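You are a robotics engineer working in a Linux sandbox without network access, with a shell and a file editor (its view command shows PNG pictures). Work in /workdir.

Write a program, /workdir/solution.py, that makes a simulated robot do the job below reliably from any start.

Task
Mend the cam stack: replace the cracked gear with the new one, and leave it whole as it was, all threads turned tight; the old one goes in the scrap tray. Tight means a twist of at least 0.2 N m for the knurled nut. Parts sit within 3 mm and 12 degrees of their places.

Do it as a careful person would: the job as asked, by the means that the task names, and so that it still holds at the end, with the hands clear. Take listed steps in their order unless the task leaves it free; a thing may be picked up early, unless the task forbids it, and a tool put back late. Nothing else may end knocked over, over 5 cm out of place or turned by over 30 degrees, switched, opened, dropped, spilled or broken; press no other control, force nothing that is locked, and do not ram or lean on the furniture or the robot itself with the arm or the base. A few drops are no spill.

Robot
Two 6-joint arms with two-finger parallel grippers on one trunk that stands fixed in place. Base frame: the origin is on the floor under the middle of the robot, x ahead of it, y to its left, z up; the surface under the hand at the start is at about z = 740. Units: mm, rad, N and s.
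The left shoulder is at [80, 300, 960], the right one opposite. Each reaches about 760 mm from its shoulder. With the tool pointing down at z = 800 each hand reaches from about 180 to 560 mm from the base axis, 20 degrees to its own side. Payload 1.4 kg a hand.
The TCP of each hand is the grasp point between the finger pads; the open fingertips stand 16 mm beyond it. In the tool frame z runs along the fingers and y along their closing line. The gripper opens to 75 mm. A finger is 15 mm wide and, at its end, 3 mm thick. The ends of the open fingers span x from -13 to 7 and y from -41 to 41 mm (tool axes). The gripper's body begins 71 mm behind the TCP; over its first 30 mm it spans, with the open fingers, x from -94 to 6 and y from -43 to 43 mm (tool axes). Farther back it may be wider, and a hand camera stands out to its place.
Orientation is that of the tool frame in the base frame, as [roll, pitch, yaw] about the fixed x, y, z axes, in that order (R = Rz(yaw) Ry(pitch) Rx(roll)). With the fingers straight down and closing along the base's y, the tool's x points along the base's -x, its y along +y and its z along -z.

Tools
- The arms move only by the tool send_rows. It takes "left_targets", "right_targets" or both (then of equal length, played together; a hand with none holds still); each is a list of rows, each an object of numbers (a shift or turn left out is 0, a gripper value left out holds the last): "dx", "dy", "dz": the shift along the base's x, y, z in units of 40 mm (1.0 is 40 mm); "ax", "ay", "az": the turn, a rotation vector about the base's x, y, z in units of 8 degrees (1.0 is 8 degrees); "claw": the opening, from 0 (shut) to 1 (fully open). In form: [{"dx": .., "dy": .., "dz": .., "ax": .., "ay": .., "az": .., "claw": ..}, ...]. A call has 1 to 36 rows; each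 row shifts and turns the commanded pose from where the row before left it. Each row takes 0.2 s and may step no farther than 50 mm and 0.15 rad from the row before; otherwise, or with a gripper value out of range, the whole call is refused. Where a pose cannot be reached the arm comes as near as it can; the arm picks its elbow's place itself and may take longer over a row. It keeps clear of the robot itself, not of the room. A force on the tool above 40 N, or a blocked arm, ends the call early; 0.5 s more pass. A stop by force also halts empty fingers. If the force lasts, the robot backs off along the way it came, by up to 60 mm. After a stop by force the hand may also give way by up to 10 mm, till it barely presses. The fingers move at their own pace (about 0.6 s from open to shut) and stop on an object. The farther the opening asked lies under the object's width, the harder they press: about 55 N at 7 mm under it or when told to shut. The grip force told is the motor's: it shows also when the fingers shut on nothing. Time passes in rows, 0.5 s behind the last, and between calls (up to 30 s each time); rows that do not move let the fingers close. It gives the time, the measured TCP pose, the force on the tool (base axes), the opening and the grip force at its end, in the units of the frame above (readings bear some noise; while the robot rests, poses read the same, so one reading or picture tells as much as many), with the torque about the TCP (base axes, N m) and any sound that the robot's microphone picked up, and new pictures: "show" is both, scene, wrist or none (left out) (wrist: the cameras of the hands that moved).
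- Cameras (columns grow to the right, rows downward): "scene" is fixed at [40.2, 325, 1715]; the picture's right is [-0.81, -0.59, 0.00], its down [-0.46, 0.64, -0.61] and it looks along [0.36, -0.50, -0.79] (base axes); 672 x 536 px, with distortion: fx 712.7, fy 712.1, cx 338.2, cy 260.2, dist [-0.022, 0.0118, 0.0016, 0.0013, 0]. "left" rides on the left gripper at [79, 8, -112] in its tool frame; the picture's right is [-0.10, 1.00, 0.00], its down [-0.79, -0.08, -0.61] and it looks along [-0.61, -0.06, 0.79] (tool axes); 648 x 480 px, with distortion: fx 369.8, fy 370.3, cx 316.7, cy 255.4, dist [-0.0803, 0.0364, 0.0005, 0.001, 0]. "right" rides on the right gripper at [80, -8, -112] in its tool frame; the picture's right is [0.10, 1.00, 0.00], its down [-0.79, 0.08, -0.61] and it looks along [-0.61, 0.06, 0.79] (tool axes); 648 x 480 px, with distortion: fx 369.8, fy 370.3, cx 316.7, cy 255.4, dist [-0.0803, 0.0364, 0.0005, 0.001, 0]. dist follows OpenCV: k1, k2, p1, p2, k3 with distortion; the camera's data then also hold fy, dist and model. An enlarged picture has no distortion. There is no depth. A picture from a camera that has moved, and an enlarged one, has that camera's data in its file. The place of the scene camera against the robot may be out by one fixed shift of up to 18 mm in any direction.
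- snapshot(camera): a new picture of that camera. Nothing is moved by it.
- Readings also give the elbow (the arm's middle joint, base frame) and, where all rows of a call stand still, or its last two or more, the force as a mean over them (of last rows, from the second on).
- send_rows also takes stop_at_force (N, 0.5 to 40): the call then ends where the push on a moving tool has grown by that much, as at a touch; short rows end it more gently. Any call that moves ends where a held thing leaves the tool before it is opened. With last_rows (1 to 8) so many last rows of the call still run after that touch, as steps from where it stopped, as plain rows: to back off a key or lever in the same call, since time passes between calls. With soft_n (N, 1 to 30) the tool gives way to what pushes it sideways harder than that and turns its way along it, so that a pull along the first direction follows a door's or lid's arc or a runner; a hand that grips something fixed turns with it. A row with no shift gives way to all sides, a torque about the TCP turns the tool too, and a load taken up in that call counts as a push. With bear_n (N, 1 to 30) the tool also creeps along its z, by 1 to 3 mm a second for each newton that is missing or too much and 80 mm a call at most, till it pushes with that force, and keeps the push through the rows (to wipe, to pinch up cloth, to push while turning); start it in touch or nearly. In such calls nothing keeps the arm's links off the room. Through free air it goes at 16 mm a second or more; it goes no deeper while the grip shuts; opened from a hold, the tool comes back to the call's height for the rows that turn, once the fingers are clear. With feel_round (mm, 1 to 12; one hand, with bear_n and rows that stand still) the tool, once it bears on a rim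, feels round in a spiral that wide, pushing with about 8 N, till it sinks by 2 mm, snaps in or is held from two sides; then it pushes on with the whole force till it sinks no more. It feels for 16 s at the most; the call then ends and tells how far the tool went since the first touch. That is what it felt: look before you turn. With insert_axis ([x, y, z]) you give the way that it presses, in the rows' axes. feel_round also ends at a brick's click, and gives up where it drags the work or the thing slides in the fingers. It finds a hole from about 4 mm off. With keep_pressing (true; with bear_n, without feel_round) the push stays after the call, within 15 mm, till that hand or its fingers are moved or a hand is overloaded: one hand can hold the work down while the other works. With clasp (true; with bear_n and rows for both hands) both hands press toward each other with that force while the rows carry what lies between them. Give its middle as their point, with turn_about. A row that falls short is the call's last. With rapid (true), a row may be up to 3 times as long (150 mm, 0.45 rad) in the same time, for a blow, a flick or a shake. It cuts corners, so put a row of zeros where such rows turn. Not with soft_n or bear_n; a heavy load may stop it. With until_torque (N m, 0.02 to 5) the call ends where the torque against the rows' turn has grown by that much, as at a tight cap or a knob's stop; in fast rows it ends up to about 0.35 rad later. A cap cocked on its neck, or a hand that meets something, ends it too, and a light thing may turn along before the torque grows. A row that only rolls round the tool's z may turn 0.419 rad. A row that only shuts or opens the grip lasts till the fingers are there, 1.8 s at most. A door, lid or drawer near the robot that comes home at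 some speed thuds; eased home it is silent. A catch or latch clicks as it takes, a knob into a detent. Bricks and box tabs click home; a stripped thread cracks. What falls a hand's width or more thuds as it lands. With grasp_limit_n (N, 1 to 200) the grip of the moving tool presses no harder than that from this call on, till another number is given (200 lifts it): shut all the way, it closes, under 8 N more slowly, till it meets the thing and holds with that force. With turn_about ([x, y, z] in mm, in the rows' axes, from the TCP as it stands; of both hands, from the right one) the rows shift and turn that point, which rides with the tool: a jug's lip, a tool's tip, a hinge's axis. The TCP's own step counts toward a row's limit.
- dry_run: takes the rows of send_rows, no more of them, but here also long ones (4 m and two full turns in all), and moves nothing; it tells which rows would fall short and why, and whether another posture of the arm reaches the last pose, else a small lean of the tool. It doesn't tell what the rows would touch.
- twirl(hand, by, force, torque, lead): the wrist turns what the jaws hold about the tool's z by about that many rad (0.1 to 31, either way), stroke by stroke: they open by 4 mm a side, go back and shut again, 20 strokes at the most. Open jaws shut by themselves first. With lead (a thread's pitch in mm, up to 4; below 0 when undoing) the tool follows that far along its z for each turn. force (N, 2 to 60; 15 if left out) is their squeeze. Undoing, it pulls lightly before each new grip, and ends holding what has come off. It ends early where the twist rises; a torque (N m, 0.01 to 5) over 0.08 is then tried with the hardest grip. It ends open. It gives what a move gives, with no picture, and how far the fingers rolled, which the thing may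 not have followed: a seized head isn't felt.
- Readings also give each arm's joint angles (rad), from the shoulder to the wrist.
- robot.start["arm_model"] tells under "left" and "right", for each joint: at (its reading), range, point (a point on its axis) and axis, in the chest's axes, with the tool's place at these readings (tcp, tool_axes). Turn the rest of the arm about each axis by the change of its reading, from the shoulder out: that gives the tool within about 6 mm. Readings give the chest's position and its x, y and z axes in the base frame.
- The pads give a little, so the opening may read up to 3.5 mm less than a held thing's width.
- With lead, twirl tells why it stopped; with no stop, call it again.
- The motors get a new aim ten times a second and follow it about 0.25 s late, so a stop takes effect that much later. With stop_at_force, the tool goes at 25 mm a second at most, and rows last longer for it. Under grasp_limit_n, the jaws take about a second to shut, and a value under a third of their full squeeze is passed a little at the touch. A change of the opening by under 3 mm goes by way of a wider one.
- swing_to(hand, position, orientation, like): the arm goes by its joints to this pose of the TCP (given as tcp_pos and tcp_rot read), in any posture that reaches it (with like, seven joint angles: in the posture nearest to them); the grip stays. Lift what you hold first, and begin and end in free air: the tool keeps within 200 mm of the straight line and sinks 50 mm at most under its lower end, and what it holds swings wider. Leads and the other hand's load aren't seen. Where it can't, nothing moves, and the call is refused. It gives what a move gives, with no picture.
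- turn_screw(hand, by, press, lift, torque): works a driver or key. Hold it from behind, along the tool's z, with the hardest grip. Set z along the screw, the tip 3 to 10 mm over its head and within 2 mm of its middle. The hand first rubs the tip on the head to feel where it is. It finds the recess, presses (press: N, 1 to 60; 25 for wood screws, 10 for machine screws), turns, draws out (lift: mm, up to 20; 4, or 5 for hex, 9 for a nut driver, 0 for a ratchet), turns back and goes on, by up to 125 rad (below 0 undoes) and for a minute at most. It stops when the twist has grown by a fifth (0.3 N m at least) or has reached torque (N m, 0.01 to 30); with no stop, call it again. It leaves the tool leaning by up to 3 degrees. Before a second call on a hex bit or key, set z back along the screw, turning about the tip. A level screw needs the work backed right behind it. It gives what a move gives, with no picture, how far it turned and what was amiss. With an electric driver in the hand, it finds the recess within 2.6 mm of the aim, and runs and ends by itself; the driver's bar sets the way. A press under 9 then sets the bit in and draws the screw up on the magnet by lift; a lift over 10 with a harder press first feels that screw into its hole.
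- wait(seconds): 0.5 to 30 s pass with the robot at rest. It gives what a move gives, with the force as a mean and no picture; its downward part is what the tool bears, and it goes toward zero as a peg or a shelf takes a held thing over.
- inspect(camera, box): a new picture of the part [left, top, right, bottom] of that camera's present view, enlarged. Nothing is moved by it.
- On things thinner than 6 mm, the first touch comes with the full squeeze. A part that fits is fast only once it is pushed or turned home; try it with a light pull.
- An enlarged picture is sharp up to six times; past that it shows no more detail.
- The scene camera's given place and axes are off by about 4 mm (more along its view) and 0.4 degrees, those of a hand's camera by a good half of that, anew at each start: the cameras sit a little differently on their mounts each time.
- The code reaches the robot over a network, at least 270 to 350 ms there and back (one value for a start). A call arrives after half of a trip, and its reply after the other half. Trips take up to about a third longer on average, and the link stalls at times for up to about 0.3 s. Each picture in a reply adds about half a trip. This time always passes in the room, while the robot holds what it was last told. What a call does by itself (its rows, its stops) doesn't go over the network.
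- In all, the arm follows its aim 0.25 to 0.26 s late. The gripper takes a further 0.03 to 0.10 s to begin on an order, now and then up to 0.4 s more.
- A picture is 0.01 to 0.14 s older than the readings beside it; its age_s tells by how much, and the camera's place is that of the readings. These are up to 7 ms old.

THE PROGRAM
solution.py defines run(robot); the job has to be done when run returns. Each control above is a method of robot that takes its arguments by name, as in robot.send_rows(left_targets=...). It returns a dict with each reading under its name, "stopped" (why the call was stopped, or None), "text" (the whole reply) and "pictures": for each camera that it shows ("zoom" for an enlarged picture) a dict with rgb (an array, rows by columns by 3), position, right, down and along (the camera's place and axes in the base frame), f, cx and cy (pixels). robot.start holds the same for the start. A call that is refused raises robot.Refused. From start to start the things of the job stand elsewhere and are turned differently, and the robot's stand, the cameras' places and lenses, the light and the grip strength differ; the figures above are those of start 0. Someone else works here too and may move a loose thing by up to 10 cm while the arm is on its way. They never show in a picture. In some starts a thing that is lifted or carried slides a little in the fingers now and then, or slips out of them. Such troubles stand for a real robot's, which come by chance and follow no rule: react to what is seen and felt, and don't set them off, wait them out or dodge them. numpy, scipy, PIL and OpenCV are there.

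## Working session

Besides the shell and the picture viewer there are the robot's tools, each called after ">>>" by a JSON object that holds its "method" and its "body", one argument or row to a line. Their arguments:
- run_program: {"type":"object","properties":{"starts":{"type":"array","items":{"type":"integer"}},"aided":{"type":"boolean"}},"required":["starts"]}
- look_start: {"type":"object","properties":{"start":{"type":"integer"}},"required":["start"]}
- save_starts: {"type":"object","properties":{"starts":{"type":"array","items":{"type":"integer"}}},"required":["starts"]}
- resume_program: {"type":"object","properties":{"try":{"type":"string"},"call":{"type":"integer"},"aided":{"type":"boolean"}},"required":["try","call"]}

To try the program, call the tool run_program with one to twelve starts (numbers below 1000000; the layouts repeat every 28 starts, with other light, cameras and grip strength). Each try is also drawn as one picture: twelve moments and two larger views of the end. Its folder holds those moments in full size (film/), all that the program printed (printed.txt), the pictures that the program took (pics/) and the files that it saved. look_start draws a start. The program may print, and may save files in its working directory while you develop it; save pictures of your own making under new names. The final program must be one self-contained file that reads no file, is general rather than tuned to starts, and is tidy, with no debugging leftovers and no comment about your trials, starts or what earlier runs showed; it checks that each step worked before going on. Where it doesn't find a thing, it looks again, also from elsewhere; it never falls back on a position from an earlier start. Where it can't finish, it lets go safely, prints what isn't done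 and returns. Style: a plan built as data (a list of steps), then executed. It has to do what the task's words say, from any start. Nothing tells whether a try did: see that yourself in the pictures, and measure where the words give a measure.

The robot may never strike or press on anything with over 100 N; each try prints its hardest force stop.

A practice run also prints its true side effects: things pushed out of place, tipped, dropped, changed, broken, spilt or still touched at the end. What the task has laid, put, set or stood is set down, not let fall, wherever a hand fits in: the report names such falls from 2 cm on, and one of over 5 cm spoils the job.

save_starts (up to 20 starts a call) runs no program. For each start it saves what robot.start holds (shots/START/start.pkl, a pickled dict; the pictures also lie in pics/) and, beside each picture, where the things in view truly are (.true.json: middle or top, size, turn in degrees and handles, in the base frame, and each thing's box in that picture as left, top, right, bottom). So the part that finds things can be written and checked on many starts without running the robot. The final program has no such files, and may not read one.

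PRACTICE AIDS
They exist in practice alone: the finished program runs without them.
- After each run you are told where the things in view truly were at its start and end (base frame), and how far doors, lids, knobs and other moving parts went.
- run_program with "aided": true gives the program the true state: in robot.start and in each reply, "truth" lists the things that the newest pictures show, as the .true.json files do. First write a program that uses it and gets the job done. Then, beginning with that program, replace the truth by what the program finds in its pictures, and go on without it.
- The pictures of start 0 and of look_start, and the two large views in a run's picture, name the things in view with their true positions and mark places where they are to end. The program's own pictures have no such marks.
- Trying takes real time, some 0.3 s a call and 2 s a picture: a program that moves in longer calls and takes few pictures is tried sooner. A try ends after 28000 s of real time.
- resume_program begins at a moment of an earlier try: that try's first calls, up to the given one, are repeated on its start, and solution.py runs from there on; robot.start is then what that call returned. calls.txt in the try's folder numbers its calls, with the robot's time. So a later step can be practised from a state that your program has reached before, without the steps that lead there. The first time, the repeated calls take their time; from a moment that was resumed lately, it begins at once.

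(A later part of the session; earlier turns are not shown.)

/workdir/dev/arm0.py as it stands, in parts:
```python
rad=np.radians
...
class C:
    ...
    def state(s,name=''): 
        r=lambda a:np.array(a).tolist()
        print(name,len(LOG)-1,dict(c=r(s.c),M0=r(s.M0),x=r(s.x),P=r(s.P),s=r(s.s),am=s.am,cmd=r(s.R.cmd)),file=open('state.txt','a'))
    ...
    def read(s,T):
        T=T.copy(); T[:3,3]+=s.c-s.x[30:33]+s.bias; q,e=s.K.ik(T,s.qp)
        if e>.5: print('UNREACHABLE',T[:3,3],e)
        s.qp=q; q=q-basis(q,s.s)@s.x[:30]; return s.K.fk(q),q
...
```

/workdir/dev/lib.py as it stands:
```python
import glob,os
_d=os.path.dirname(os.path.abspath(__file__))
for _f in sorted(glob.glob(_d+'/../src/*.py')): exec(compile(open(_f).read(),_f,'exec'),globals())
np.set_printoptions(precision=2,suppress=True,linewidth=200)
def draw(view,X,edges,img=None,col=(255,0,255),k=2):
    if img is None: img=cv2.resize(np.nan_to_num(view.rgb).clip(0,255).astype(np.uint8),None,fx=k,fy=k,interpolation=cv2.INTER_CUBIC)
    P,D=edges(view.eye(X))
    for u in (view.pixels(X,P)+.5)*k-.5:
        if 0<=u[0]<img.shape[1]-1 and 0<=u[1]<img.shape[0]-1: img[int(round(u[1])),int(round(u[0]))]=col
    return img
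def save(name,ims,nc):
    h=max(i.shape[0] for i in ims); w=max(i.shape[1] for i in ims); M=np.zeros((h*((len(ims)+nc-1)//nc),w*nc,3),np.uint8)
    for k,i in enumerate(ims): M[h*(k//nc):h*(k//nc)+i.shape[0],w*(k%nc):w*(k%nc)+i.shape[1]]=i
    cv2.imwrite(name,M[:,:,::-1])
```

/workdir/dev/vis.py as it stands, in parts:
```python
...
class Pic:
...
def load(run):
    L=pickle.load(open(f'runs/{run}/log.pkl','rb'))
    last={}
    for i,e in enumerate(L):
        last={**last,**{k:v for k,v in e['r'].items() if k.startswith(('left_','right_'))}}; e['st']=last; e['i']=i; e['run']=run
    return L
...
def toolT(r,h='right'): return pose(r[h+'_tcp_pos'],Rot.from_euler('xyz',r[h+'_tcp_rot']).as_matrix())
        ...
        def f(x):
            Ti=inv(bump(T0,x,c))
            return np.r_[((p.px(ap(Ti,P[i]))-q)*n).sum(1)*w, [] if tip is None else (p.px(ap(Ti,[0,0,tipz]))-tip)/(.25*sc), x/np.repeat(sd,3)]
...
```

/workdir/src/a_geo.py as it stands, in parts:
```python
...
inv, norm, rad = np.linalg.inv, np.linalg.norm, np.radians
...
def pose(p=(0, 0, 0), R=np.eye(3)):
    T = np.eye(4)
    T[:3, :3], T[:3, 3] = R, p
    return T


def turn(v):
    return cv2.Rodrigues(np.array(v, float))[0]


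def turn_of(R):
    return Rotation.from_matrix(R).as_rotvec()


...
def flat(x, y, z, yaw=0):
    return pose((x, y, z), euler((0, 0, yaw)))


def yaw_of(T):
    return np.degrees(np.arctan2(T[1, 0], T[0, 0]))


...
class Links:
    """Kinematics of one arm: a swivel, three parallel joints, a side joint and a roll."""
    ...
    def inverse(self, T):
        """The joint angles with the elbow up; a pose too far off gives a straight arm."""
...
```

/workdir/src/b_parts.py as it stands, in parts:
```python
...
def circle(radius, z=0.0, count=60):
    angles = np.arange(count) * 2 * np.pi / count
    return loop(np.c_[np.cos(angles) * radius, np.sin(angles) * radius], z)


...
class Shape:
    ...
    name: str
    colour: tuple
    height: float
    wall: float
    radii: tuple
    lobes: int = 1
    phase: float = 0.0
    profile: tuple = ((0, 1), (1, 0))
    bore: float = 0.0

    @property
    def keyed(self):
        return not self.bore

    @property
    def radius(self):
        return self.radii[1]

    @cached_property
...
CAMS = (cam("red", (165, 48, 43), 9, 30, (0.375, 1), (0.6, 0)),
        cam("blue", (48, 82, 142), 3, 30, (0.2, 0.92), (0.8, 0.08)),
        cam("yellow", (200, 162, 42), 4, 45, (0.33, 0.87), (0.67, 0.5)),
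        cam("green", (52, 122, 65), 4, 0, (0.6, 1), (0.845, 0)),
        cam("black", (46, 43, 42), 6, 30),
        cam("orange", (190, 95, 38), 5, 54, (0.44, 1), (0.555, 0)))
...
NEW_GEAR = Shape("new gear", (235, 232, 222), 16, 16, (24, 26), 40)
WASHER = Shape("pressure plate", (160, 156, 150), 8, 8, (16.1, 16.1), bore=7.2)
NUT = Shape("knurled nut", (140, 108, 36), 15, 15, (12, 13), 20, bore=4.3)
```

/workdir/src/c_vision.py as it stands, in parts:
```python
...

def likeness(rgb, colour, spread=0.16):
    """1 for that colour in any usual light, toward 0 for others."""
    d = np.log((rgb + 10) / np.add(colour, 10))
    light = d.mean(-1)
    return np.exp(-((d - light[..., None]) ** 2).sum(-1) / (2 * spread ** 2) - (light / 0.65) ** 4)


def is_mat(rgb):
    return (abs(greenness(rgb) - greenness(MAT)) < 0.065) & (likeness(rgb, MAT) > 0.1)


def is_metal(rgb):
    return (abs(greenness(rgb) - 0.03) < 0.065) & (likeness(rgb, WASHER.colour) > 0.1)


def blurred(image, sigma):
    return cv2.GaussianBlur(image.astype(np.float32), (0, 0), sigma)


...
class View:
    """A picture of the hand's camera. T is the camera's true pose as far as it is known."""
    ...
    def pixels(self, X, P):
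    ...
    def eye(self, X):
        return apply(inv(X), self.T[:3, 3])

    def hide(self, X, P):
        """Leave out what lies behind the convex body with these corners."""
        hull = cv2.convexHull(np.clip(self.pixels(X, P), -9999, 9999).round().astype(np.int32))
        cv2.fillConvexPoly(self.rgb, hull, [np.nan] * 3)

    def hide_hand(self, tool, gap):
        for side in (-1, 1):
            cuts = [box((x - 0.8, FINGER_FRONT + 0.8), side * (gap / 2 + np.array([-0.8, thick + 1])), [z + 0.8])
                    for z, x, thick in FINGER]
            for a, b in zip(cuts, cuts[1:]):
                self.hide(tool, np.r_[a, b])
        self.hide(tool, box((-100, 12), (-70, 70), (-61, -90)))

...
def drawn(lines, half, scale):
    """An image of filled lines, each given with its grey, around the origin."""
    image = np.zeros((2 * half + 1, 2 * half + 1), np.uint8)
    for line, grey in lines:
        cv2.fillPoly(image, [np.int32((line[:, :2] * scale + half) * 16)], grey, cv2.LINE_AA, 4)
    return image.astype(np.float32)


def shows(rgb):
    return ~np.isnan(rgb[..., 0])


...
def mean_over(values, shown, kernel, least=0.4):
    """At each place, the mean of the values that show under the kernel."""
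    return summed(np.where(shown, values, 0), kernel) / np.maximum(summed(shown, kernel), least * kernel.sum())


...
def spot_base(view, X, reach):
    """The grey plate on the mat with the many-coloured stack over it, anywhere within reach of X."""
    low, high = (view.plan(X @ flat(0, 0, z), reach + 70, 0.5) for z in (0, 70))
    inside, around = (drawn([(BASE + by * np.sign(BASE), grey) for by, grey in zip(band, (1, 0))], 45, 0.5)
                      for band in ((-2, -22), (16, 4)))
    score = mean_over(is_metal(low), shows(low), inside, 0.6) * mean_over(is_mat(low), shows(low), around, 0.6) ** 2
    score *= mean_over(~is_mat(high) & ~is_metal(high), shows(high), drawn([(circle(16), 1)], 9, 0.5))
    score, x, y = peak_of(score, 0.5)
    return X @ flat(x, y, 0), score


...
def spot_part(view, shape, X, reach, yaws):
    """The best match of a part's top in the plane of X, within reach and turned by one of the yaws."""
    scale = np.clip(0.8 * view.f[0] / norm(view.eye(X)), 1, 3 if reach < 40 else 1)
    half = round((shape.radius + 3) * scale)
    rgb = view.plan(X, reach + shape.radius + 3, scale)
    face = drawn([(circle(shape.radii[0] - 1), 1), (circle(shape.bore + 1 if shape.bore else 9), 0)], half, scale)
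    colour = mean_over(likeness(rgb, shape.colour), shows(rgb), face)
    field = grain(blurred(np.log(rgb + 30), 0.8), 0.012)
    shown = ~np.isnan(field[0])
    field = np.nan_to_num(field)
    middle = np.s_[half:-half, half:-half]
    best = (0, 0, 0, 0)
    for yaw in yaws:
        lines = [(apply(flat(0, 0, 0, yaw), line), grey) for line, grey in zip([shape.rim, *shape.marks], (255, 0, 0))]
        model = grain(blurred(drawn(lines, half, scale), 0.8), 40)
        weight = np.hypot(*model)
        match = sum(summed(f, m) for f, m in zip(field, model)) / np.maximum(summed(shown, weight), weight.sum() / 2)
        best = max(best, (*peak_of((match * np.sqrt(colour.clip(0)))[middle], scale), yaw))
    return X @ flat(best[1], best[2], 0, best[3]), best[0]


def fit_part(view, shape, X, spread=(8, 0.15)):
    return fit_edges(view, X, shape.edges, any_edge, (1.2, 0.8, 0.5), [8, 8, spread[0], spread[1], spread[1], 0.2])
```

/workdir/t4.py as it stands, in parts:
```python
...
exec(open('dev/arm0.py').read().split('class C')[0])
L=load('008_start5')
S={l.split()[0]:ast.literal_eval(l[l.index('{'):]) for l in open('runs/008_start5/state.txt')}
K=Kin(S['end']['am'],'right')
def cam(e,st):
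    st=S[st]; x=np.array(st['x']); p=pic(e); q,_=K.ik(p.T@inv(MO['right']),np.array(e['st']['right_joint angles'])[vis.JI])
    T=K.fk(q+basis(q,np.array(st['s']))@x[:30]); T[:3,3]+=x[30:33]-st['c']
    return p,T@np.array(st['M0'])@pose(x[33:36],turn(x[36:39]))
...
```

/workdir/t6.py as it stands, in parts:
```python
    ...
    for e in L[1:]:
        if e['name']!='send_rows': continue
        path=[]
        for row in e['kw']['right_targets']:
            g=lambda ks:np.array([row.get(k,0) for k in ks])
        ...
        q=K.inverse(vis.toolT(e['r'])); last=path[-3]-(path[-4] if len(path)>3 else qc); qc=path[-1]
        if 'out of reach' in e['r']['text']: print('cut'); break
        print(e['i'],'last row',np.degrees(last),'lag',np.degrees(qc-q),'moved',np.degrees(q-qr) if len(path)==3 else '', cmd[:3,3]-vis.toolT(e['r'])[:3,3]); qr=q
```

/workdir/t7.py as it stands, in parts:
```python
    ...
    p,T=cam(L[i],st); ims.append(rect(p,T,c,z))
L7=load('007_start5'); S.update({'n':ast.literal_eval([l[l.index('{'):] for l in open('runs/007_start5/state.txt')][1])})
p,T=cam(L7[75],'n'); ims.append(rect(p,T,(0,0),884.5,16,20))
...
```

View /workdir/tmp/m.png

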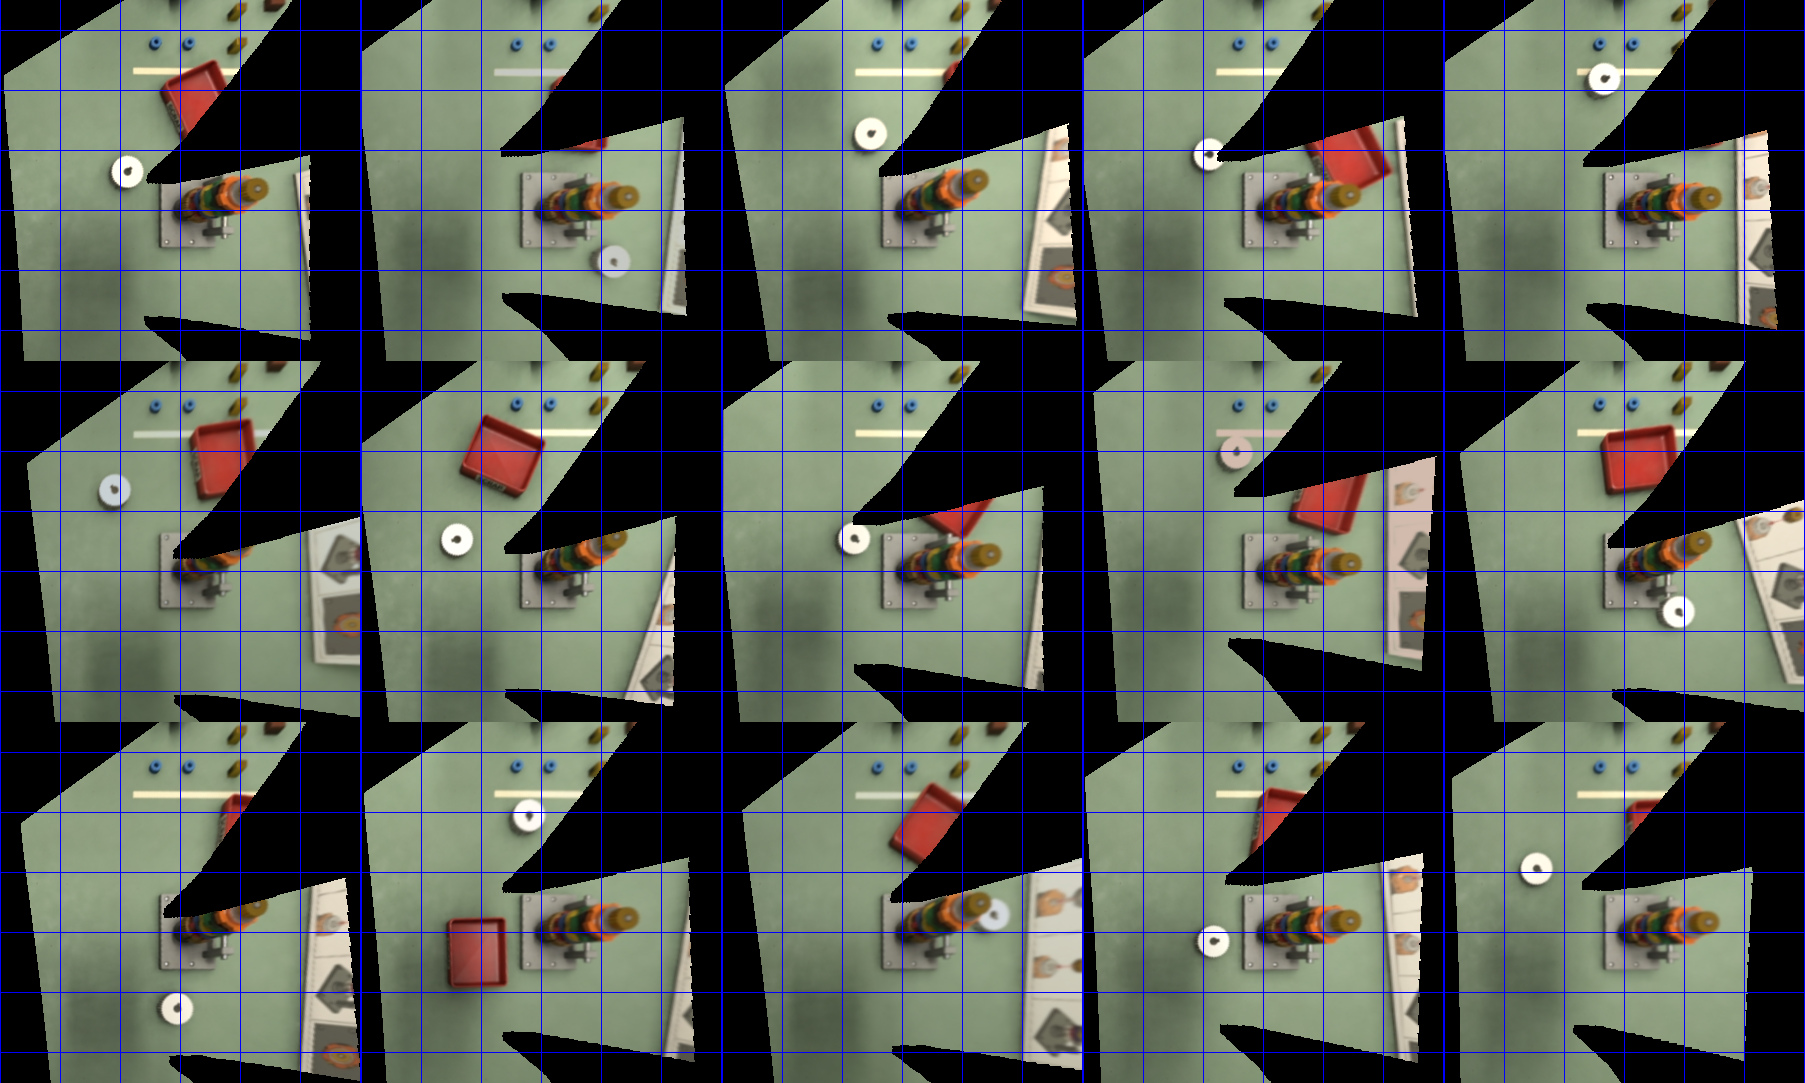

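```bash
cd /workdir; python3 - <<'E'
s=open('src/c_vision.py').read()
s=s.replace("    score *= mean_over(~is_mat(high) & ~is_metal(high), shows(high), drawn([(circle(16), 1)], 9, 0.5))","    score *= blurred(np.where(shows(high), ~is_mat(high) & ~is_metal(high), 0.5), 4)")
open('src/c_vision.py','w').write(s)
E
python3 t10.py | awk '{print $1,$4,$5,$6,$7,$8,$9,$10}' | head -30 | column -c 200
cat > t12.py <<'E'
import sys,json; sys.path.insert(0,'dev')
from lib import *
from scipy.optimize import least_squares
c=json.load(open('start0/pics/000_scene.json')); print(c.keys())
E
python3 t12.py; cat start0/pics/000_scene.json | head -c 900
```

```text
dict_keys(['position', 'right', 'down', 'along', 'f', 'cx', 'cy', 'fy', 'dist', 'model', 'age_s'])
{"position": [40.2, 325.0, 1715.0], "right": [-0.8085, -0.5886, 0.0], "down": [-0.4648, 0.6384, -0.6135], "along": [0.3611, -0.496, -0.7897], "f": 712.7, "cx": 338.2, "cy": 260.2, "fy": 712.1, "dist": [-0.022, 0.0118, 0.0016, 0.0013, 0], "model": "radial", "age_s": 0.04}bash: column: command not found
```

```bash
cd /workdir; cat > t13.py <<'E'
import sys,time; sys.path.insert(0,'dev')
import t4
from lib import *
L=t4.L
def view(i,st):
    e=L[i]; p,T=t4.cam(e,st); cam=list(e['r']['pictures'])[0]; d=dict(e['r']['pictures'][cam]); d['rgb']=p.rgb
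    v=View(d,MAT/[134,150,120]); v.T=T; x=np.array(t4.S[st]['x']); M=np.array(t4.S[st]['M0'])@pose(x[33:36],turn(x[36:39]))
    v.tool=T@inv(M); v.hide_hand(v.tool,e['st']['right_finger_gap']); return v
def shaft(v,z):
    v.hide(np.eye(4),np.r_[circle(6.6,z,16),circle(6.6,SHOULDER,16)]); v.hide(np.eye(4),np.r_[circle(4.6,SHOULDER,16),circle(4.6,STUD_TOP,16)])
    if z<KEY_TOP: v.hide(np.eye(4),box((-9.5,-5),(-2.5,2.5),(z+1,KEY_TOP)))
if __name__=='__main__':
  ims=[]
  for k,(sh,z) in enumerate([(WASHER,858),(CAMS[4],840),(CAMS[3],830),(CAMS[2],820),(CAMS[1],810),(CAMS[0],800),(OLD_GEAR,790)]):
    for i in (8,9,11,13,15):
        i+=21*k; v=view(i,'above%d'%k); shaft(v,z); t0=time.time()
        X,s=spot_part(v,sh,flat(0,0,z),6,range(-16,17,2)); f=fit_part(v,sh,X); g=fit_part(v,sh,X,(.01,.0001))
        print(i,L[i]['name'][:4],sh.name[:6],'spot %.2f'%s,X[:2,3],round(yaw_of(X)),'free',f.X[:3,3]-[0,0,z],np.degrees(turn_of(f.X[:3,:3])),f.count,'%.2f'%f.share,'sd',np.sqrt(np.diag(f.cov))*[1,1,1,57,57,57],'fixed',g.X[:2,3],'%.1f %.2f'%(yaw_of(g.X),g.share),'%.2f'%(time.time()-t0))
        if i%21==9 and k>0: ims.append(draw(v,f.X,sh.edges,k=1))
  save('tmp/m.png',ims,3)
E
python3 t13.py
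```

```text
8 snap pressu spot 0.93 [0. 0.] 4 free [-0.69  0.55  3.62] [1.43 1.67 4.  ] 283 0.84 sd [ 0.4   0.25  1.    0.66  0.57 11.4 ] fixed [ 0.72 -0.29] 3.9 0.75 0.07
9 insp pressu spot 0.95 [0.67 0.  ] 12 free [-0.35  0.47  3.22] [ 2.79  1.28 11.38] 310 0.81 sd [ 0.18  0.15  0.48  0.48  0.54 10.35] fixed [ 0.96 -0.28] 11.8 0.69 0.14
11 snap pressu spot 0.85 [-0.5  0.5] -16 free [-0.93  1.13  3.04] [  0.55   2.31 -15.98] 271 0.84 sd [ 0.44  0.16  0.8   0.56  0.42 11.4 ] fixed [0.44 0.09] -16.1 0.72 0.08
13 snap pressu spot 0.72 [-0.47  0.47] 16 free [-0.7  0.8  2.1] [ 1.95  1.32 16.02] 261 0.84 sd [ 0.3   0.38  0.75  0.43  0.5  11.39] fixed [ 0.43 -0.05] 15.8 0.69 0.09
15 insp pressu spot 0.73 [-0.33  0.  ] 14 free [-0.79  0.51  1.78] [ 1.96  1.26 13.55] 302 0.76 sd [0.15 0.19 0.38 0.43 0.47 9.98] fixed [ 0.18 -0.25] 13.9 0.69 0.13
29 snap black  spot 0.76 [-0.69  1.38] 2 free [-0.37  1.24  0.74] [-0.36 -0.56  0.93] 239 0.71 sd [0.29 0.18 0.82 0.71 0.67 0.37] fixed [-0.06  1.07] 0.9 0.69 0.08
30 insp black  spot 0.76 [0.33 1.  ] 2 free [0.01 1.06 0.61] [0.36 0.12 1.01] 286 0.77 sd [0.17 0.1  0.48 0.38 0.35 0.2 ] fixed [0.23 0.96] 1.0 0.82 0.21
32 snap black  spot 0.71 [0.52 0.  ] 0 free [ 0.53 -0.01 -0.09] [0.39 0.33 0.89] 246 0.74 sd [0.24 0.18 0.52 0.42 0.4  0.29] fixed [0.46 0.03] 0.9 0.74 0.11
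34 snap black  spot 0.70 [0.5 0. ] 0 free [0.17 0.5  0.46] [0.49 0.04 1.14] 247 0.74 sd [0.22 0.16 0.44 0.37 0.36 0.27] fixed [0.41 0.36] 1.0 0.72 0.12
36 insp black  spot 0.60 [0.67 0.  ] 0 free [0.8  0.16 0.13] [ 0.45 -0.26  0.39] 237 0.84 sd [0.19 0.14 0.4  0.34 0.33 0.24] fixed [0.87 0.12] 0.2 0.84 0.20
50 snap green  spot 0.69 [ 0.   -0.71] 0 free [-0.27 -0.11  0.95] [-0.2   0.26  0.79] 263 0.77 sd [0.27 0.16 0.81 0.7  0.69 0.31] fixed [ 0.05 -0.3 ] 0.8 0.76 0.08
51 insp green  spot 0.76 [ 0.   -0.33] 0 free [ 0.29 -0.29 -0.02] [0.21 0.28 1.02] 281 0.81 sd [0.2  0.11 0.58 0.37 0.37 0.2 ] fixed [ 0.28 -0.28] 1.0 0.82 0.21
53 snap green  spot 0.75 [0.52 0.  ] 0 free [0.16 0.45 0.61] [0.58 0.68 0.97] 242 0.72 sd [0.22 0.16 0.48 0.38 0.39 0.26] fixed [0.45 0.26] 1.0 0.69 0.11
55 snap green  spot 0.73 [0. 0.] 0 free [0.05 0.38 0.38] [0.62 0.67 1.09] 242 0.72 sd [0.22 0.16 0.44 0.34 0.36 0.24] fixed [0.24 0.27] 1.1 0.72 0.12
57 insp green  spot 0.60 [ 0.33 -0.67] 2 free [ 0.53 -0.76 -0.49] [0.19 0.37 1.6 ] 213 0.82 sd [0.22 0.17 0.45 0.34 0.35 0.28] fixed [ 0.28 -0.57] 1.7 0.75 0.21
71 snap yellow spot 0.86 [0. 0.] 0 free [-0.03  0.18  0.39] [-0.59 -1.77  1.36] 253 0.78 sd [0.28 0.17 0.87 0.86 0.82 0.52] fixed [0.07 0.13] 0.8 0.74 0.08
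72 insp yellow spot 0.88 [0.   0.33] 2 free [-0.09  0.38  1.2 ] [ 0.26 -0.01  0.94] 289 0.92 sd [0.21 0.13 0.65 0.4  0.37 0.28] fixed [0.31 0.18] 0.9 0.86 0.21
74 snap yellow spot 0.76 [0.   0.52] 2 free [0.42 0.29 0.23] [0.41 0.15 1.14] 273 0.83 sd [0.2  0.16 0.46 0.39 0.37 0.36] fixed [0.53 0.22] 1.0 0.85 0.11
76 snap yellow spot 0.72 [0.   0.49] 0 free [ 0.48  0.52 -0.32] [0.34 0.21 1.15] 292 0.88 sd [0.19 0.15 0.41 0.35 0.33 0.34] fixed [0.34 0.63] 1.0 0.81 0.12
78 insp yellow spot 0.61 [-0.33  0.  ] 0 free [-0.08  0.17 -0.22] [ 0.31 -0.17  0.26] 266 0.92 sd [0.18 0.14 0.39 0.32 0.31 0.29] fixed [-0.17  0.25] 0.2 0.90 0.21
92 snap blue c spot 0.70 [0. 0.] 0 free [0.1  0.23 0.81] [-0.4  -2.13  1.74] 213 0.69 sd [0.29 0.19 0.95 0.98 1.01 0.53] fixed [0.44 0.08] 1.3 0.65 0.08
93 insp blue c spot 0.77 [0.33 0.  ] 2 free [0.44 0.18 0.62] [ 0.33 -0.03  1.18] 286 0.91 sd [0.21 0.13 0.68 0.4  0.41 0.29] fixed [0.64 0.08] 1.2 0.88 0.21
95 snap blue c spot 0.77 [0.   0.53] 2 free [0.21 0.42 0.35] [ 0.49 -0.15  1.18] 217 0.70 sd [0.22 0.17 0.51 0.48 0.48 0.4 ] fixed [0.37 0.33] 1.2 0.78 0.11
97 snap blue c spot 0.77 [0.   1.01] 2 free [0.36 0.58 0.38] [ 0.53 -0.31  1.1 ] 245 0.78 sd [0.21 0.16 0.45 0.41 0.4  0.38] fixed [0.57 0.47] 1.1 0.81 0.11
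99 insp blue c spot 0.66 [ 0.33 -0.33] 0 free [ 0.69 -0.02  0.26] [0.05 0.2  0.78] 228 0.88 sd [0.22 0.16 0.47 0.35 0.36 0.43] fixed [ 0.81 -0.09] 1.0 0.89 0.21
113 snap red ca spot 0.57 [0. 0.] 2 free [-0.05  0.04  0.72] [-0.78 -2.    1.2 ] 272 0.75 sd [0.3  0.18 1.03 0.96 0.94 0.29] fixed [ 0.18 -0.07] 1.0 0.75 0.07
114 insp red ca spot 0.61 [0.33 0.  ] 2 free [ 0.34 -0.06  0.33] [0.47 0.2  1.02] 243 0.78 sd [0.21 0.13 0.68 0.44 0.48 0.15] fixed [ 0.44 -0.11] 1.0 0.79 0.22
116 snap red ca spot 0.64 [0.52 0.  ] 0 free [0.41 0.35 0.04] [0.53 0.05 1.03] 265 0.74 sd [0.22 0.16 0.48 0.41 0.41 0.2 ] fixed [0.45 0.33] 0.9 0.75 0.11
118 snap red ca spot 0.64 [0.5 0.5] 0 free [ 0.55  0.47 -0.3 ] [0.51 0.06 1.15] 254 0.70 sd [0.22 0.16 0.45 0.37 0.36 0.19] fixed [0.42 0.58] 1.1 0.75 0.12
120 insp red ca spot 0.57 [0. 0.] 0 free [ 0.37 -0.11 -0.52] [ 0.6  -0.07  1.16] 267 0.88 sd [0.19 0.15 0.4  0.32 0.31 0.17] fixed [0.12 0.07] 1.0 0.90 0.22
134 snap cracke spot 0.63 [2.49 3.32] 14 free [ 3.19  2.41 -1.44] [-2.88 -0.23 13.53] 185 0.44 sd [0.33 0.29 1.31 0.88 0.79 0.34] fixed [2.87 2.66] 14.4 0.42 0.08
135 insp cracke spot 0.57 [4.   1.67] -8 free [ 4.47  1.3  -1.27] [ 0.67 -0.55 -7.87] 208 0.76 sd [0.26 0.09 0.82 0.52 0.47 0.16] fixed [4.11 1.53] -8.1 0.73 0.22
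137 snap cracke spot 0.56 [0.52 0.52] -8 free [ 0.6   0.15 -0.49] [ 0.51  0.38 -7.92] 286 0.68 sd [0.36 0.19 0.72 0.3  0.31 0.13] fixed [0.37 0.29] -8.0 0.66 0.13
139 snap cracke spot 0.52 [0.51 0.51] 10 free [ 0.65  0.37 -0.85] [ 0.44  0.24 10.05] 269 0.65 sd [0.29 0.3  0.7  0.29 0.29 0.13] fixed [0.25 0.64] 10.0 0.65 0.13
141 insp cracke spot 0.52 [0.67 0.67] 10 free [ 1.2   0.25 -1.45] [ 0.32  0.16 10.05] 247 0.69 sd [0.25 0.25 0.6  0.28 0.28 0.12] fixed [0.52 0.74] 10.0 0.64 0.24
```

```bash
cd /workdir; python3 t10.py | cut -c1-70 | sed -n '1,3p;17,20p'; cat > t14.py <<'E'
from t13 import *
import vis
ims=[]
def crop(v,X,sh,R=26,k=None):
    sc=v.f[0]/norm(v.eye(X)); k=max(1,round(9/sc)); im=draw(v,X,sh.edges,k=k); c=(v.pixels(X,[0,0,-3])*k).astype(int); im=np.pad(im,((300,300),(300,300),(0,0))); c+=300
    return im[c[1]-200:c[1]+200,c[0]-200:c[0]+200]
for i,st,z in ((9,'above0',858),(15,'above0',858),(25,'above1',758)):
    v=view(i,st); X0=flat(0,0,z) if z>800 else flat(-140,-110,z)
    X,s=spot_part(v,WASHER,X0,12,[0]); f=fit_part(v,WASHER,X); ims.append(crop(v,f.X,WASHER)); print(i,s,f.X[:3,3])
t4.L=L7=vis.load('007_start5'); import t13; t13.L=L7
import ast
S7=[ast.literal_eval(l[l.index('{'):]) for l in open('runs/007_start5/state.txt')]; t4.S['n']=S7[-1]
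print([(e['i'],e['name'][:4]) for e in L7 if e['r']['pictures']])
for i in [e['i'] for e in L7 if e['r']['pictures']]:
    v=view(i,'n'); tr=[t for t in L7[i]['r']['truth'] if t['name']=='knurled nut'][0]; c=np.array(tr['centre'])-t4.S['n']['c']+[0,0,7.5]
    X,s=spot_part(v,NUT,flat(*c),8,range(0,18,2)); f=fit_part(v,NUT,X); print(i,L7[i]['name'][:4],c,'%.2f'%s,X[:2,3]-c[:2],f.X[:3,3]-c,np.degrees(turn_of(f.X[:3,:3])),'%.2f'%f.share,np.sqrt(np.diag(f.cov))[:3])
    if i in (9,14,72,75,79): ims.append(crop(v,f.X,NUT))
save('tmp/m.png',ims,4)
E
python3 t14.py
```

```text
0 [464.0, -130.0] base 0.44 [ 8. 18.] 100 0.68 gear [-96.  58.] 138.0 
1 [464.0, -130.0] base 0.38 [-6.  4.] 134 0.85 gear [  71. -124.] -25.
2 [464.0, -80.0] base 0.56 [-12.   0.] 147 0.74 gear [105. -84.] 24.0 
16 [464.0, -80.0] base 0.46 [-24. -14.] 136 0.69 gear [-56. 190.] 171.
17 [464.0, -80.0] base 0.37 [-6.  0.] 112 0.71 gear [ 77. -68.] 40.0 [
18 [464.0, -180.0] base 0.45 [-16.  10.] 123 0.79 gear [ -16. -125.] 1
19 [514.0, -180.0] base 0.52 [-26.  -2.] 142 0.72 gear [-77. 205.] -55
9 0.87477976 [  0.36   0.08 859.51]
15 0.60363734 [ -0.32   0.12 858.86]
25 0.87924546 [-141.75 -109.98  762.31]
[(0, 'star'), (2, 'snap'), (4, 'snap'), (6, 'snap'), (8, 'snap'), (10, 'snap'), (12, 'snap'), (14, 'snap'), (16, 'snap'), (19, 'snap'), (22, 'snap'), (25, 'insp'), (27, 'snap'), (30, 'insp'), (32, 'snap'), (35, 'insp'), (37, 'snap'), (40, 'insp'), (42, 'snap'), (45, 'insp'), (47, 'snap'), (50, 'insp'), (52, 'snap'), (55, 'insp'), (57, 'snap'), (60, 'insp'), (62, 'snap'), (65, 'insp'), (67, 'snap'), (70, 'insp'), (72, 'snap'), (75, 'insp'), (78, 'snap'), (79, 'insp')]
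0 star [  0.    0.  872.5] 0.00 [0. 0.] [0. 0. 0.] [0. 0. 0.] 0.00 [8. 8. 8.]
2 snap [  0.    0.  872.5] 0.76 [0.   0.79] [ 5.75  1.09 -6.05] [ 0.27 -0.22  0.26] 0.61 [1.29 0.08 1.26]
4 snap [  0.    0.  872.5] 0.28 [ 0.61 -0.61] [  6.91  -5.99 -10.52] [-0.51 -2.74  0.66] 0.58 [0.53 0.42 0.81]
6 snap [  0.    0.  872.5] 0.30 [ 0.   -1.18] [ 1.24  1.86 -3.74] [ 0.59 -0.79 17.53] 0.62 [0.38 0.58 0.83]
8 snap [  0.    0.  872.5] 0.56 [0. 0.] [-0.58  1.26 -2.12] [-0.76 -0.41  0.15] 0.66 [0.18 0.42 0.65]
10 snap [  0.    0.  872.5] 0.65 [ 0.   -1.17] [ 1.68 -0.96 -2.1 ] [-0.65  1.06 -0.34] 0.67 [0.59 0.11 0.67]
12 snap [  0.    0.  872.5] 0.55 [ 0.53 -1.06] [ 2.   -2.63 -3.22] [ 0.78 -0.09  0.3 ] 0.53 [0.34 0.54 0.87]
14 snap [  0.    0.  872.5] 0.39 [0.95 0.  ] [ 1.84 -1.69 -2.62] [ 0.18 -0.57  0.22] 0.64 [0.28 0.4  0.56]
16 snap [  0.    0.  872.5] 0.39 [0.47 0.  ] [ 1.46 -1.43 -1.96] [0.56 0.1  0.04] 0.60 [0.27 0.39 0.54]
19 snap [  0.    0.  872.5] 0.32 [ 1.39 -1.39] [ 2.43 -3.02 -2.52] [0.28 0.13 3.83] 0.58 [0.26 0.44 0.55]
22 snap [  0.    0.  873.5] 0.46 [ 0.93 -1.39] [ 1.94 -2.81 -2.12] [0.81 0.55 2.75] 0.58 [0.29 0.44 0.55]
25 insp [  0.    0.  874.5] 0.12 [ 4.33 -6.33] [ 6.19 -9.11  4.12] [ 0.13 -5.06  7.47] 0.36 [0.22 0.48 0.67]
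27 snap [  0.    0.  874.5] 0.31 [ 0.46 -0.46] [ 1.62 -2.12 -2.14] [ 0.53 -0.02  1.36] 0.68 [0.22 0.35 0.43]
30 insp [  0.    0.  874.5] 0.12 [ 3.33 -6.33] [ 3.22 -6.22 -0.11] [ 1.19 -3.49  8.27] 0.32 [0.23 0.53 0.72]
32 snap [  0.    0.  874.5] 0.31 [ 0.93 -1.4 ] [ 1.18 -2.17 -1.07] [ 0.58  0.26 -0.35] 0.67 [0.22 0.33 0.42]
35 insp [  0.    0.  875.5] 0.12 [ 4.33 -6.67] [ 3.97 -6.55 -0.07] [-1.13 -0.82  6.33] 0.34 [0.27 0.48 0.69]
37 snap [  0.    0.  875.5] 0.31 [ 0.93 -0.93] [ 1.51 -1.83 -1.21] [ 0.62 -0.1  16.04] 0.67 [0.12 0.37 0.41]
40 insp [  0.    0.  875.5] 0.12 [ 3.33 -6.  ] [ 3.59 -6.77  1.38] [-3.15 -1.24  5.23] 0.33 [0.26 0.45 0.65]
42 snap [  0.    0.  875.5] 0.44 [ 1.4 -1.4] [ 1.55 -1.81 -0.87] [ 0.61 -0.25 14.72] 0.66 [0.14 0.38 0.43]
45 insp [  0.    0.  876.5] 0.11 [ 4. -6.] [ 2.18 -4.05 -3.01] [-0.31 -0.97  4.82] 0.40 [0.26 0.43 0.65]
47 snap [  0.    0.  876.5] 0.31 [ 0.93 -0.93] [ 1.45 -1.64 -1.07] [ 0.62 -0.21 13.57] 0.72 [0.13 0.35 0.4 ]
50 insp [  0.    0.  877.5] 0.13 [ 4.33 -6.33] [ 3.02 -4.92 -2.21] [-1.2   0.68  6.27] 0.38 [0.28 0.44 0.64]
52 snap [  0.    0.  877.5] 0.30 [ 0.47 -0.47] [ 1.19 -1.63 -1.49] [ 0.64 -0.11 12.73] 0.69 [0.13 0.33 0.38]
55 insp [  0.    0.  877.5] 0.14 [ 4.   -6.33] [ 3.68 -6.27  0.13] [-0.98 -1.05  4.23] 0.40 [0.26 0.41 0.61]
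57 snap [  0.    0.  877.5] 0.43 [ 0.94 -1.41] [ 0.98 -1.35 -0.45] [ 0.95  0.   11.81] 0.73 [0.14 0.35 0.41]
60 insp [  0.    0.  878.5] 0.13 [ 4.   -6.67] [ 3.95 -6.81  0.42] [-1.34 -1.62  4.02] 0.41 [0.26 0.41 0.6 ]
62 snap [  0.    0.  878.5] 0.28 [ 0.93 -0.93] [ 0.84 -1.03 -0.32] [ 1.17  0.27 11.13] 0.73 [0.13 0.32 0.37]
65 insp [  0.    0.  879.5] 0.11 [ 4.33 -6.67] [ 4.63 -7.38  1.35] [-0.75 -2.58  2.19] 0.40 [0.26 0.42 0.62]
67 snap [  0.    0.  879.5] 0.31 [ 0.47 -0.93] [ 0.84 -1.44 -0.95] [ 1.23  0.09 10.35] 0.68 [0.15 0.35 0.4 ]
70 insp [  0.    0.  879.5] 0.10 [ 3.67 -6.67] [ 4.45 -7.8   2.2 ] [-1.61 -1.79  3.42] 0.39 [0.26 0.4  0.61]
72 snap [  0.    0.  879.5] 0.32 [ 0.94 -1.4 ] [ 1.32 -2.03 -1.11] [ 0.7  -0.25  9.3 ] 0.66 [0.17 0.39 0.45]
75 insp [  0.    1.  884.5] 0.11 [ 5.67 -7.  ] [ 7.21 -9.26  3.43] [-0.78 -3.97 12.8 ] 0.29 [0.21 0.52 0.73]
78 snap [  2.    2.  904.5] 0.12 [ 6.19 -4.29] [ 6.96 -5.91  1.54] [ 0.81 -1.46 10.48] 0.27 [0.21 0.54 0.74]
79 insp [  2.    2.  904.5] 0.08 [ 2. -8.] [ 2.32 -8.36  0.3 ] [-0.94 -0.84 17.54] 0.23 [0.2  0.58 0.79]
```

View /workdir/tmp/m.png

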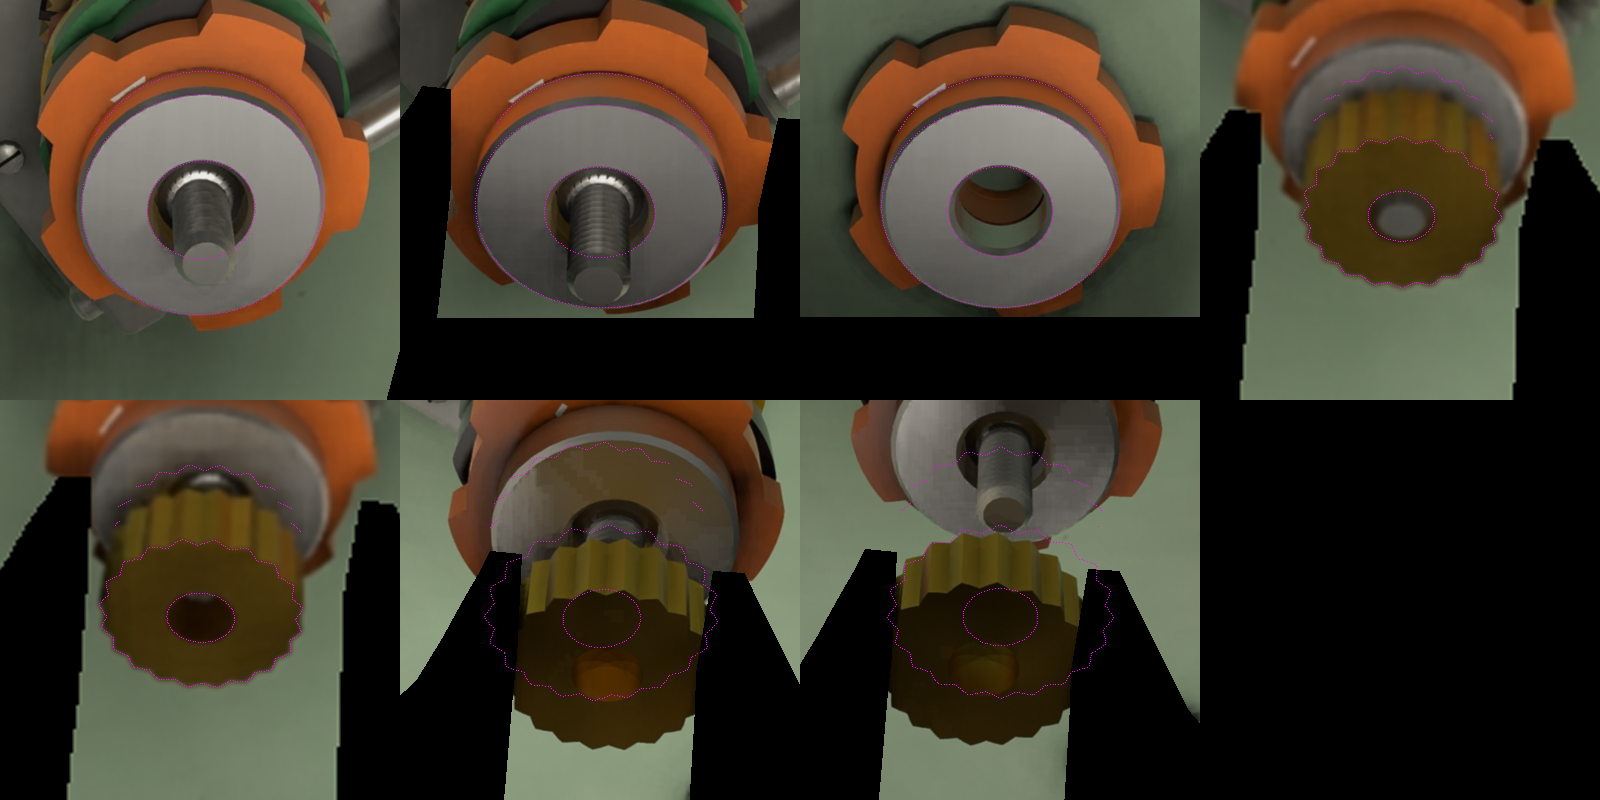

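```bash
cd /workdir; python3 - <<'E'
s=open('src/c_vision.py').read()
s=s.replace('''def likeness(rgb, colour, spread=0.16):
    """1 for that colour in any usual light, toward 0 for others."""''','''def likeness(rgb, colour, shine=0.65):
    """1 for that colour, even if lighter or darker by shine (a logarithm); toward 0 for others."""''')
s=s.replace("/ (2 * spread ** 2) - (light / 0.65) ** 4)","/ 0.06 - (light / shine) ** 4)")
s=s.replace("likeness(rgb, shape.colour)","likeness(rgb, shape.colour, shape.shine)")
open('src/c_vision.py','w').write(s)
s=open('src/b_parts.py').read()
s=s.replace("    bore: float = 0.0\n","    bore: float = 0.0\n    shine: float = 0.65\n")
s=s.replace("bore=7.2)","bore=7.2, shine=1.0)").replace("(140, 108, 36), 15, 15, (12, 13), 20, bore=4.3)","(115, 88, 26), 15, 10, (12, 13), 20, bore=4.3, shine=1.5)")
open('src/b_parts.py','w').write(s)
E
cat > t14.py <<'E'
from t13 import *
import vis,dataclasses,t13,ast
def crop(v,X,sh,R=26,k=None):
    sc=v.f[0]/norm(v.eye(X)); k=max(1,round(9/sc)); im=draw(v,X,sh.edges,k=k); c=(v.pixels(X,[0,0,-3])*k).astype(int); im=np.pad(im,((300,300),(300,300),(0,0))); c+=300
    return im[c[1]-200:c[1]+200,c[0]-200:c[0]+200]
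def scan(vs,sh,yaws,**var):
    Xs=[spot_part(v,sh,X0,6,yaws) for v,X0 in vs]; print(sh.name,np.array([s for X,s in Xs]))
    for k,vals in var.items():
        for val in vals:
            s2=dataclasses.replace(sh,**{k:val}); fs=[fit_part(v,s2,X) for (v,_),(X,s) in zip(vs,Xs)]
            print('  ',k,val,'share %.3f'%np.mean([f.share for f in fs]),'dz',np.array([f.X[2,3]-X0[2,3] for f,(v,X0) in zip(fs,vs)]))
if __name__=='__main__':
    vs=[(view(i,'above0'),flat(0,0,858)) for i in (8,9,11,13,15)]+[(view(25,'above1'),flat(-141,-110,758))]
    for v,_ in vs[:5]: shaft(v,858)
    scan(vs,WASHER,[0],wall=(3,3.5,4,4.5,5,5.5,6))
    for k,(sh,z) in enumerate([(WASHER,858),(CAMS[4],840),(CAMS[3],830),(CAMS[2],820),(CAMS[1],810),(CAMS[0],800)]):
        if k==0: continue
        vs=[(view(i+21*k,'above%d'%k),flat(0,0,z)) for i in (9,11,13,15)]
        for v,_ in vs: shaft(v,z)
        scan(vs,sh,[0,2],wall=(6,6.5,7,7.5,8))
    t4.L=t13.L=L7=vis.load('007_start5'); t4.S['n']=[ast.literal_eval(l[l.index('{'):]) for l in open('runs/007_start5/state.txt')][-1]
    vs=[]
    for i in (4,6,8,12,14,27,25,40,55,70,79):
        tr=[t for t in L7[i]['r']['truth'] if t['name']=='knurled nut'][0]; vs.append((view(i,'n'),flat(*(np.array(tr['centre'])-t4.S['n']['c']+[0,0,7.5]))))
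    scan(vs,NUT,range(0,18,2),wall=(8,9,9.5,10,10.5,11),bore=(4,4.15,4.3,4.45))
E
python3 t14.py
```

```text
pressure plate [0.94 0.96 0.88 0.82 0.85 0.93]
   wall 3 share 0.729 dz [ 2.03  0.36  1.54  0.25 -0.38  0.46]
   wall 3.5 share 0.691 dz [ 2.62  0.06  1.67  0.39 -0.42  0.31]
   wall 4 share 0.682 dz [ 2.64  0.03  1.73  0.35 -0.47  0.27]
   wall 4.5 share 0.660 dz [ 2.53  0.09  2.06  0.87 -0.51  0.29]
   wall 5 share 0.662 dz [ 2.8  -0.07  2.7   0.91 -0.43  0.25]
   wall 5.5 share 0.676 dz [ 3.1   0.06  5.04  1.88 -0.41  0.27]
   wall 6 share 0.646 dz [ 3.63  0.03  4.28  3.67 -0.37  0.41]
black cam [0.77 0.71 0.7  0.6 ]
   wall 6 share 0.731 dz [0.94 0.27 0.29 1.23]
   wall 6.5 share 0.766 dz [0.96 0.13 0.31 0.63]
   wall 7 share 0.772 dz [ 0.61 -0.09  0.46  0.13]
   wall 7.5 share 0.767 dz [ 0.65 -0.22  0.28 -0.17]
   wall 8 share 0.757 dz [ 0.62 -0.22  0.32  0.77]
green cam [0.77 0.75 0.74 0.6 ]
   wall 6 share 0.722 dz [0.67 0.99 0.67 1.21]
   wall 6.5 share 0.760 dz [0.33 0.64 0.42 0.29]
   wall 7 share 0.769 dz [-0.02  0.61  0.38 -0.49]
   wall 7.5 share 0.754 dz [-0.08  0.71  0.31 -0.73]
   wall 8 share 0.749 dz [-0.11  0.58  0.23 -0.4 ]
yellow cam [0.89 0.77 0.73 0.63]
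   wall 6 share 0.861 dz [1.46 0.67 0.02 0.6 ]
   wall 6.5 share 0.894 dz [ 1.31  0.6  -0.07  0.3 ]
   wall 7 share 0.888 dz [ 1.2   0.23 -0.32 -0.22]
   wall 7.5 share 0.869 dz [ 0.54  0.01 -0.65 -0.77]
   wall 8 share 0.842 dz [ 0.12 -0.43 -0.64 -1.25]
blue cam [0.78 0.77 0.77 0.66]
   wall 6 share 0.795 dz [1.45 1.08 1.   2.31]
   wall 6.5 share 0.840 dz [0.87 0.85 0.74 1.12]
   wall 7 share 0.816 dz [0.62 0.35 0.38 0.26]
   wall 7.5 share 0.811 dz [ 0.02 -0.05  0.1  -0.44]
   wall 8 share 0.772 dz [-0.26  0.09  0.06 -1.14]
red cam [0.62 0.65 0.64 0.58]
   wall 6 share 0.734 dz [0.33 0.48 0.11 0.47]
   wall 6.5 share 0.772 dz [ 0.35  0.42 -0.08  0.05]
   wall 7 share 0.774 dz [ 0.33  0.04 -0.3  -0.52]
   wall 7.5 share 0.768 dz [ 0.37 -0.23 -0.07 -0.98]
   wall 8 share 0.717 dz [ 0.3  -0.27 -0.25 -0.14]
knurled nut [0.67 0.53 0.74 0.63 0.76 0.73 0.57 0.63 0.64 0.63 0.69]
   wall 8 share 0.669 dz [-4.19 -2.31 -0.33 -0.36 -1.25 -1.38 -0.23  1.    0.95  1.34  0.46]
   wall 9 share 0.786 dz [-3.08 -0.5  -0.02 -0.79 -1.02  0.52  2.76  4.2   3.79  3.74  2.15]
   wall 9.5 share 0.813 dz [-3.51 -1.83 -0.89 -1.68 -1.03 -0.53  1.13  2.4   2.17  2.21  0.85]
   wall 10 share 0.818 dz [-4.97 -2.57 -1.97 -2.8  -1.5  -1.6  -0.43  0.85  0.67  0.83 -0.38]
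   wall 10.5 share 0.800 dz [-6.39 -4.28 -3.24 -3.85 -2.33 -2.87 -1.88 -0.56 -0.76 -0.48 -1.55]
   wall 11 share 0.752 dz [-7.79 -6.15 -4.37 -4.97 -3.13 -3.61 -3.37 -1.97 -2.21 -1.85 -2.63]
   bore 4 share 0.800 dz [-3.17 -2.24 -0.93 -1.42 -1.06 -0.78 -0.17  1.84  1.87  2.14  0.83]
   bore 4.15 share 0.814 dz [-4.19 -2.7  -1.25 -2.2  -1.02 -1.15  0.03  1.37  1.28  1.51  0.29]
   bore 4.3 share 0.818 dz [-4.97 -2.57 -1.97 -2.8  -1.5  -1.6  -0.43  0.85  0.67  0.83 -0.38]
   bore 4.45 share 0.795 dz [-5.21 -3.41 -2.7  -3.05 -2.27 -2.21 -0.93  0.28  0.05  0.14 -1.09]
```

```bash
cd /workdir; cat > t15.py <<'E'
import sys,pickle; sys.path.insert(0,'dev')
from lib import *
import vis,ast
st=pickle.load(open('shots/5/start.pkl','rb')); K=Links(st,'right')
def data(run,cmd0=None):
    L=vis.load(run); cmd=vis.toolT(L[0]['r']) if cmd0 is None else cmd0; out=[]; qs=[K.inverse(cmd)]
    for e in L[1:]:
        if e['name']!='send_rows': continue
        r=e['r']; qs=qs[-1:]
        for row in e['kw']['right_targets']:
            cmd=pose(cmd[:3,3]+[40*row.get(k,0) for k in('dx','dy','dz')],turn(rad([8*row.get(k,0) for k in('ax','ay','az')]))@cmd[:3,:3]); qs.append(K.inverse(cmd))
        if r['stopped'] or 'out of reach' in r['text']: break
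        out.append((e['i'],np.array(qs),K.inverse(vis.toolT(r)),r['right_finger_gap'],vis.toolT(r)[:3,3]-cmd[:3,3]))
    return out
c0=np.array([ast.literal_eval(l[l.index('{'):]) for l in open('runs/007_start5/state.txt')][-1]['cmd'])
for run,c in (('008_start5',c0),):
    D=data(run,c); print(run,len(D))
    for i,qs,q,gap,e in D[:60]: print(i,'dq',np.degrees(qs[-1]-qs[0]).round(1),'lag',np.degrees(q-qs[-1]),e,gap)
E
python3 t15.py
```

```text
008_start5 6
1 dq [ -3.5 -10.2  18.3 -15.7   6.3  76.5] lag [-0.04  1.61 -2.23  1.28 -0.42 -0.66] [ 2.4   1.66 -1.87] 25.3
2 dq [ -9.9  -7.5  40.4 -32.6   4.3  30. ] lag [ 0.1   0.82 -1.15  0.75 -0.22 -0.26] [ 1.72  1.56 -0.64] 25.3
3 dq [ 0.   6.3  2.5 -8.8 -0.   0. ] lag [ 0.   -0.82 -1.25  1.93 -0.21 -0.18] [3.39 1.52 9.14] 25.3
4 dq [0. 0. 0. 0. 0. 0.] lag [-0.02 -0.8  -0.72  0.96 -0.21 -0.21] [3.69 1.42 7.04] 45.0
5 dq [ -1.    0.2 -12.8  20.2  -2.4  -0.9] lag [-0.03  0.03 -0.58  0.53  0.04 -0.16] [ 1.41 -0.04  1.97] 45.0
6 dq [  4.4   0.1 -27.7  27.5  -0.   44.7] lag [-0.21  0.22 -0.85  0.55 -0.09 -0.3 ] [ 1.58 -0.87  2.16] 64.3
```

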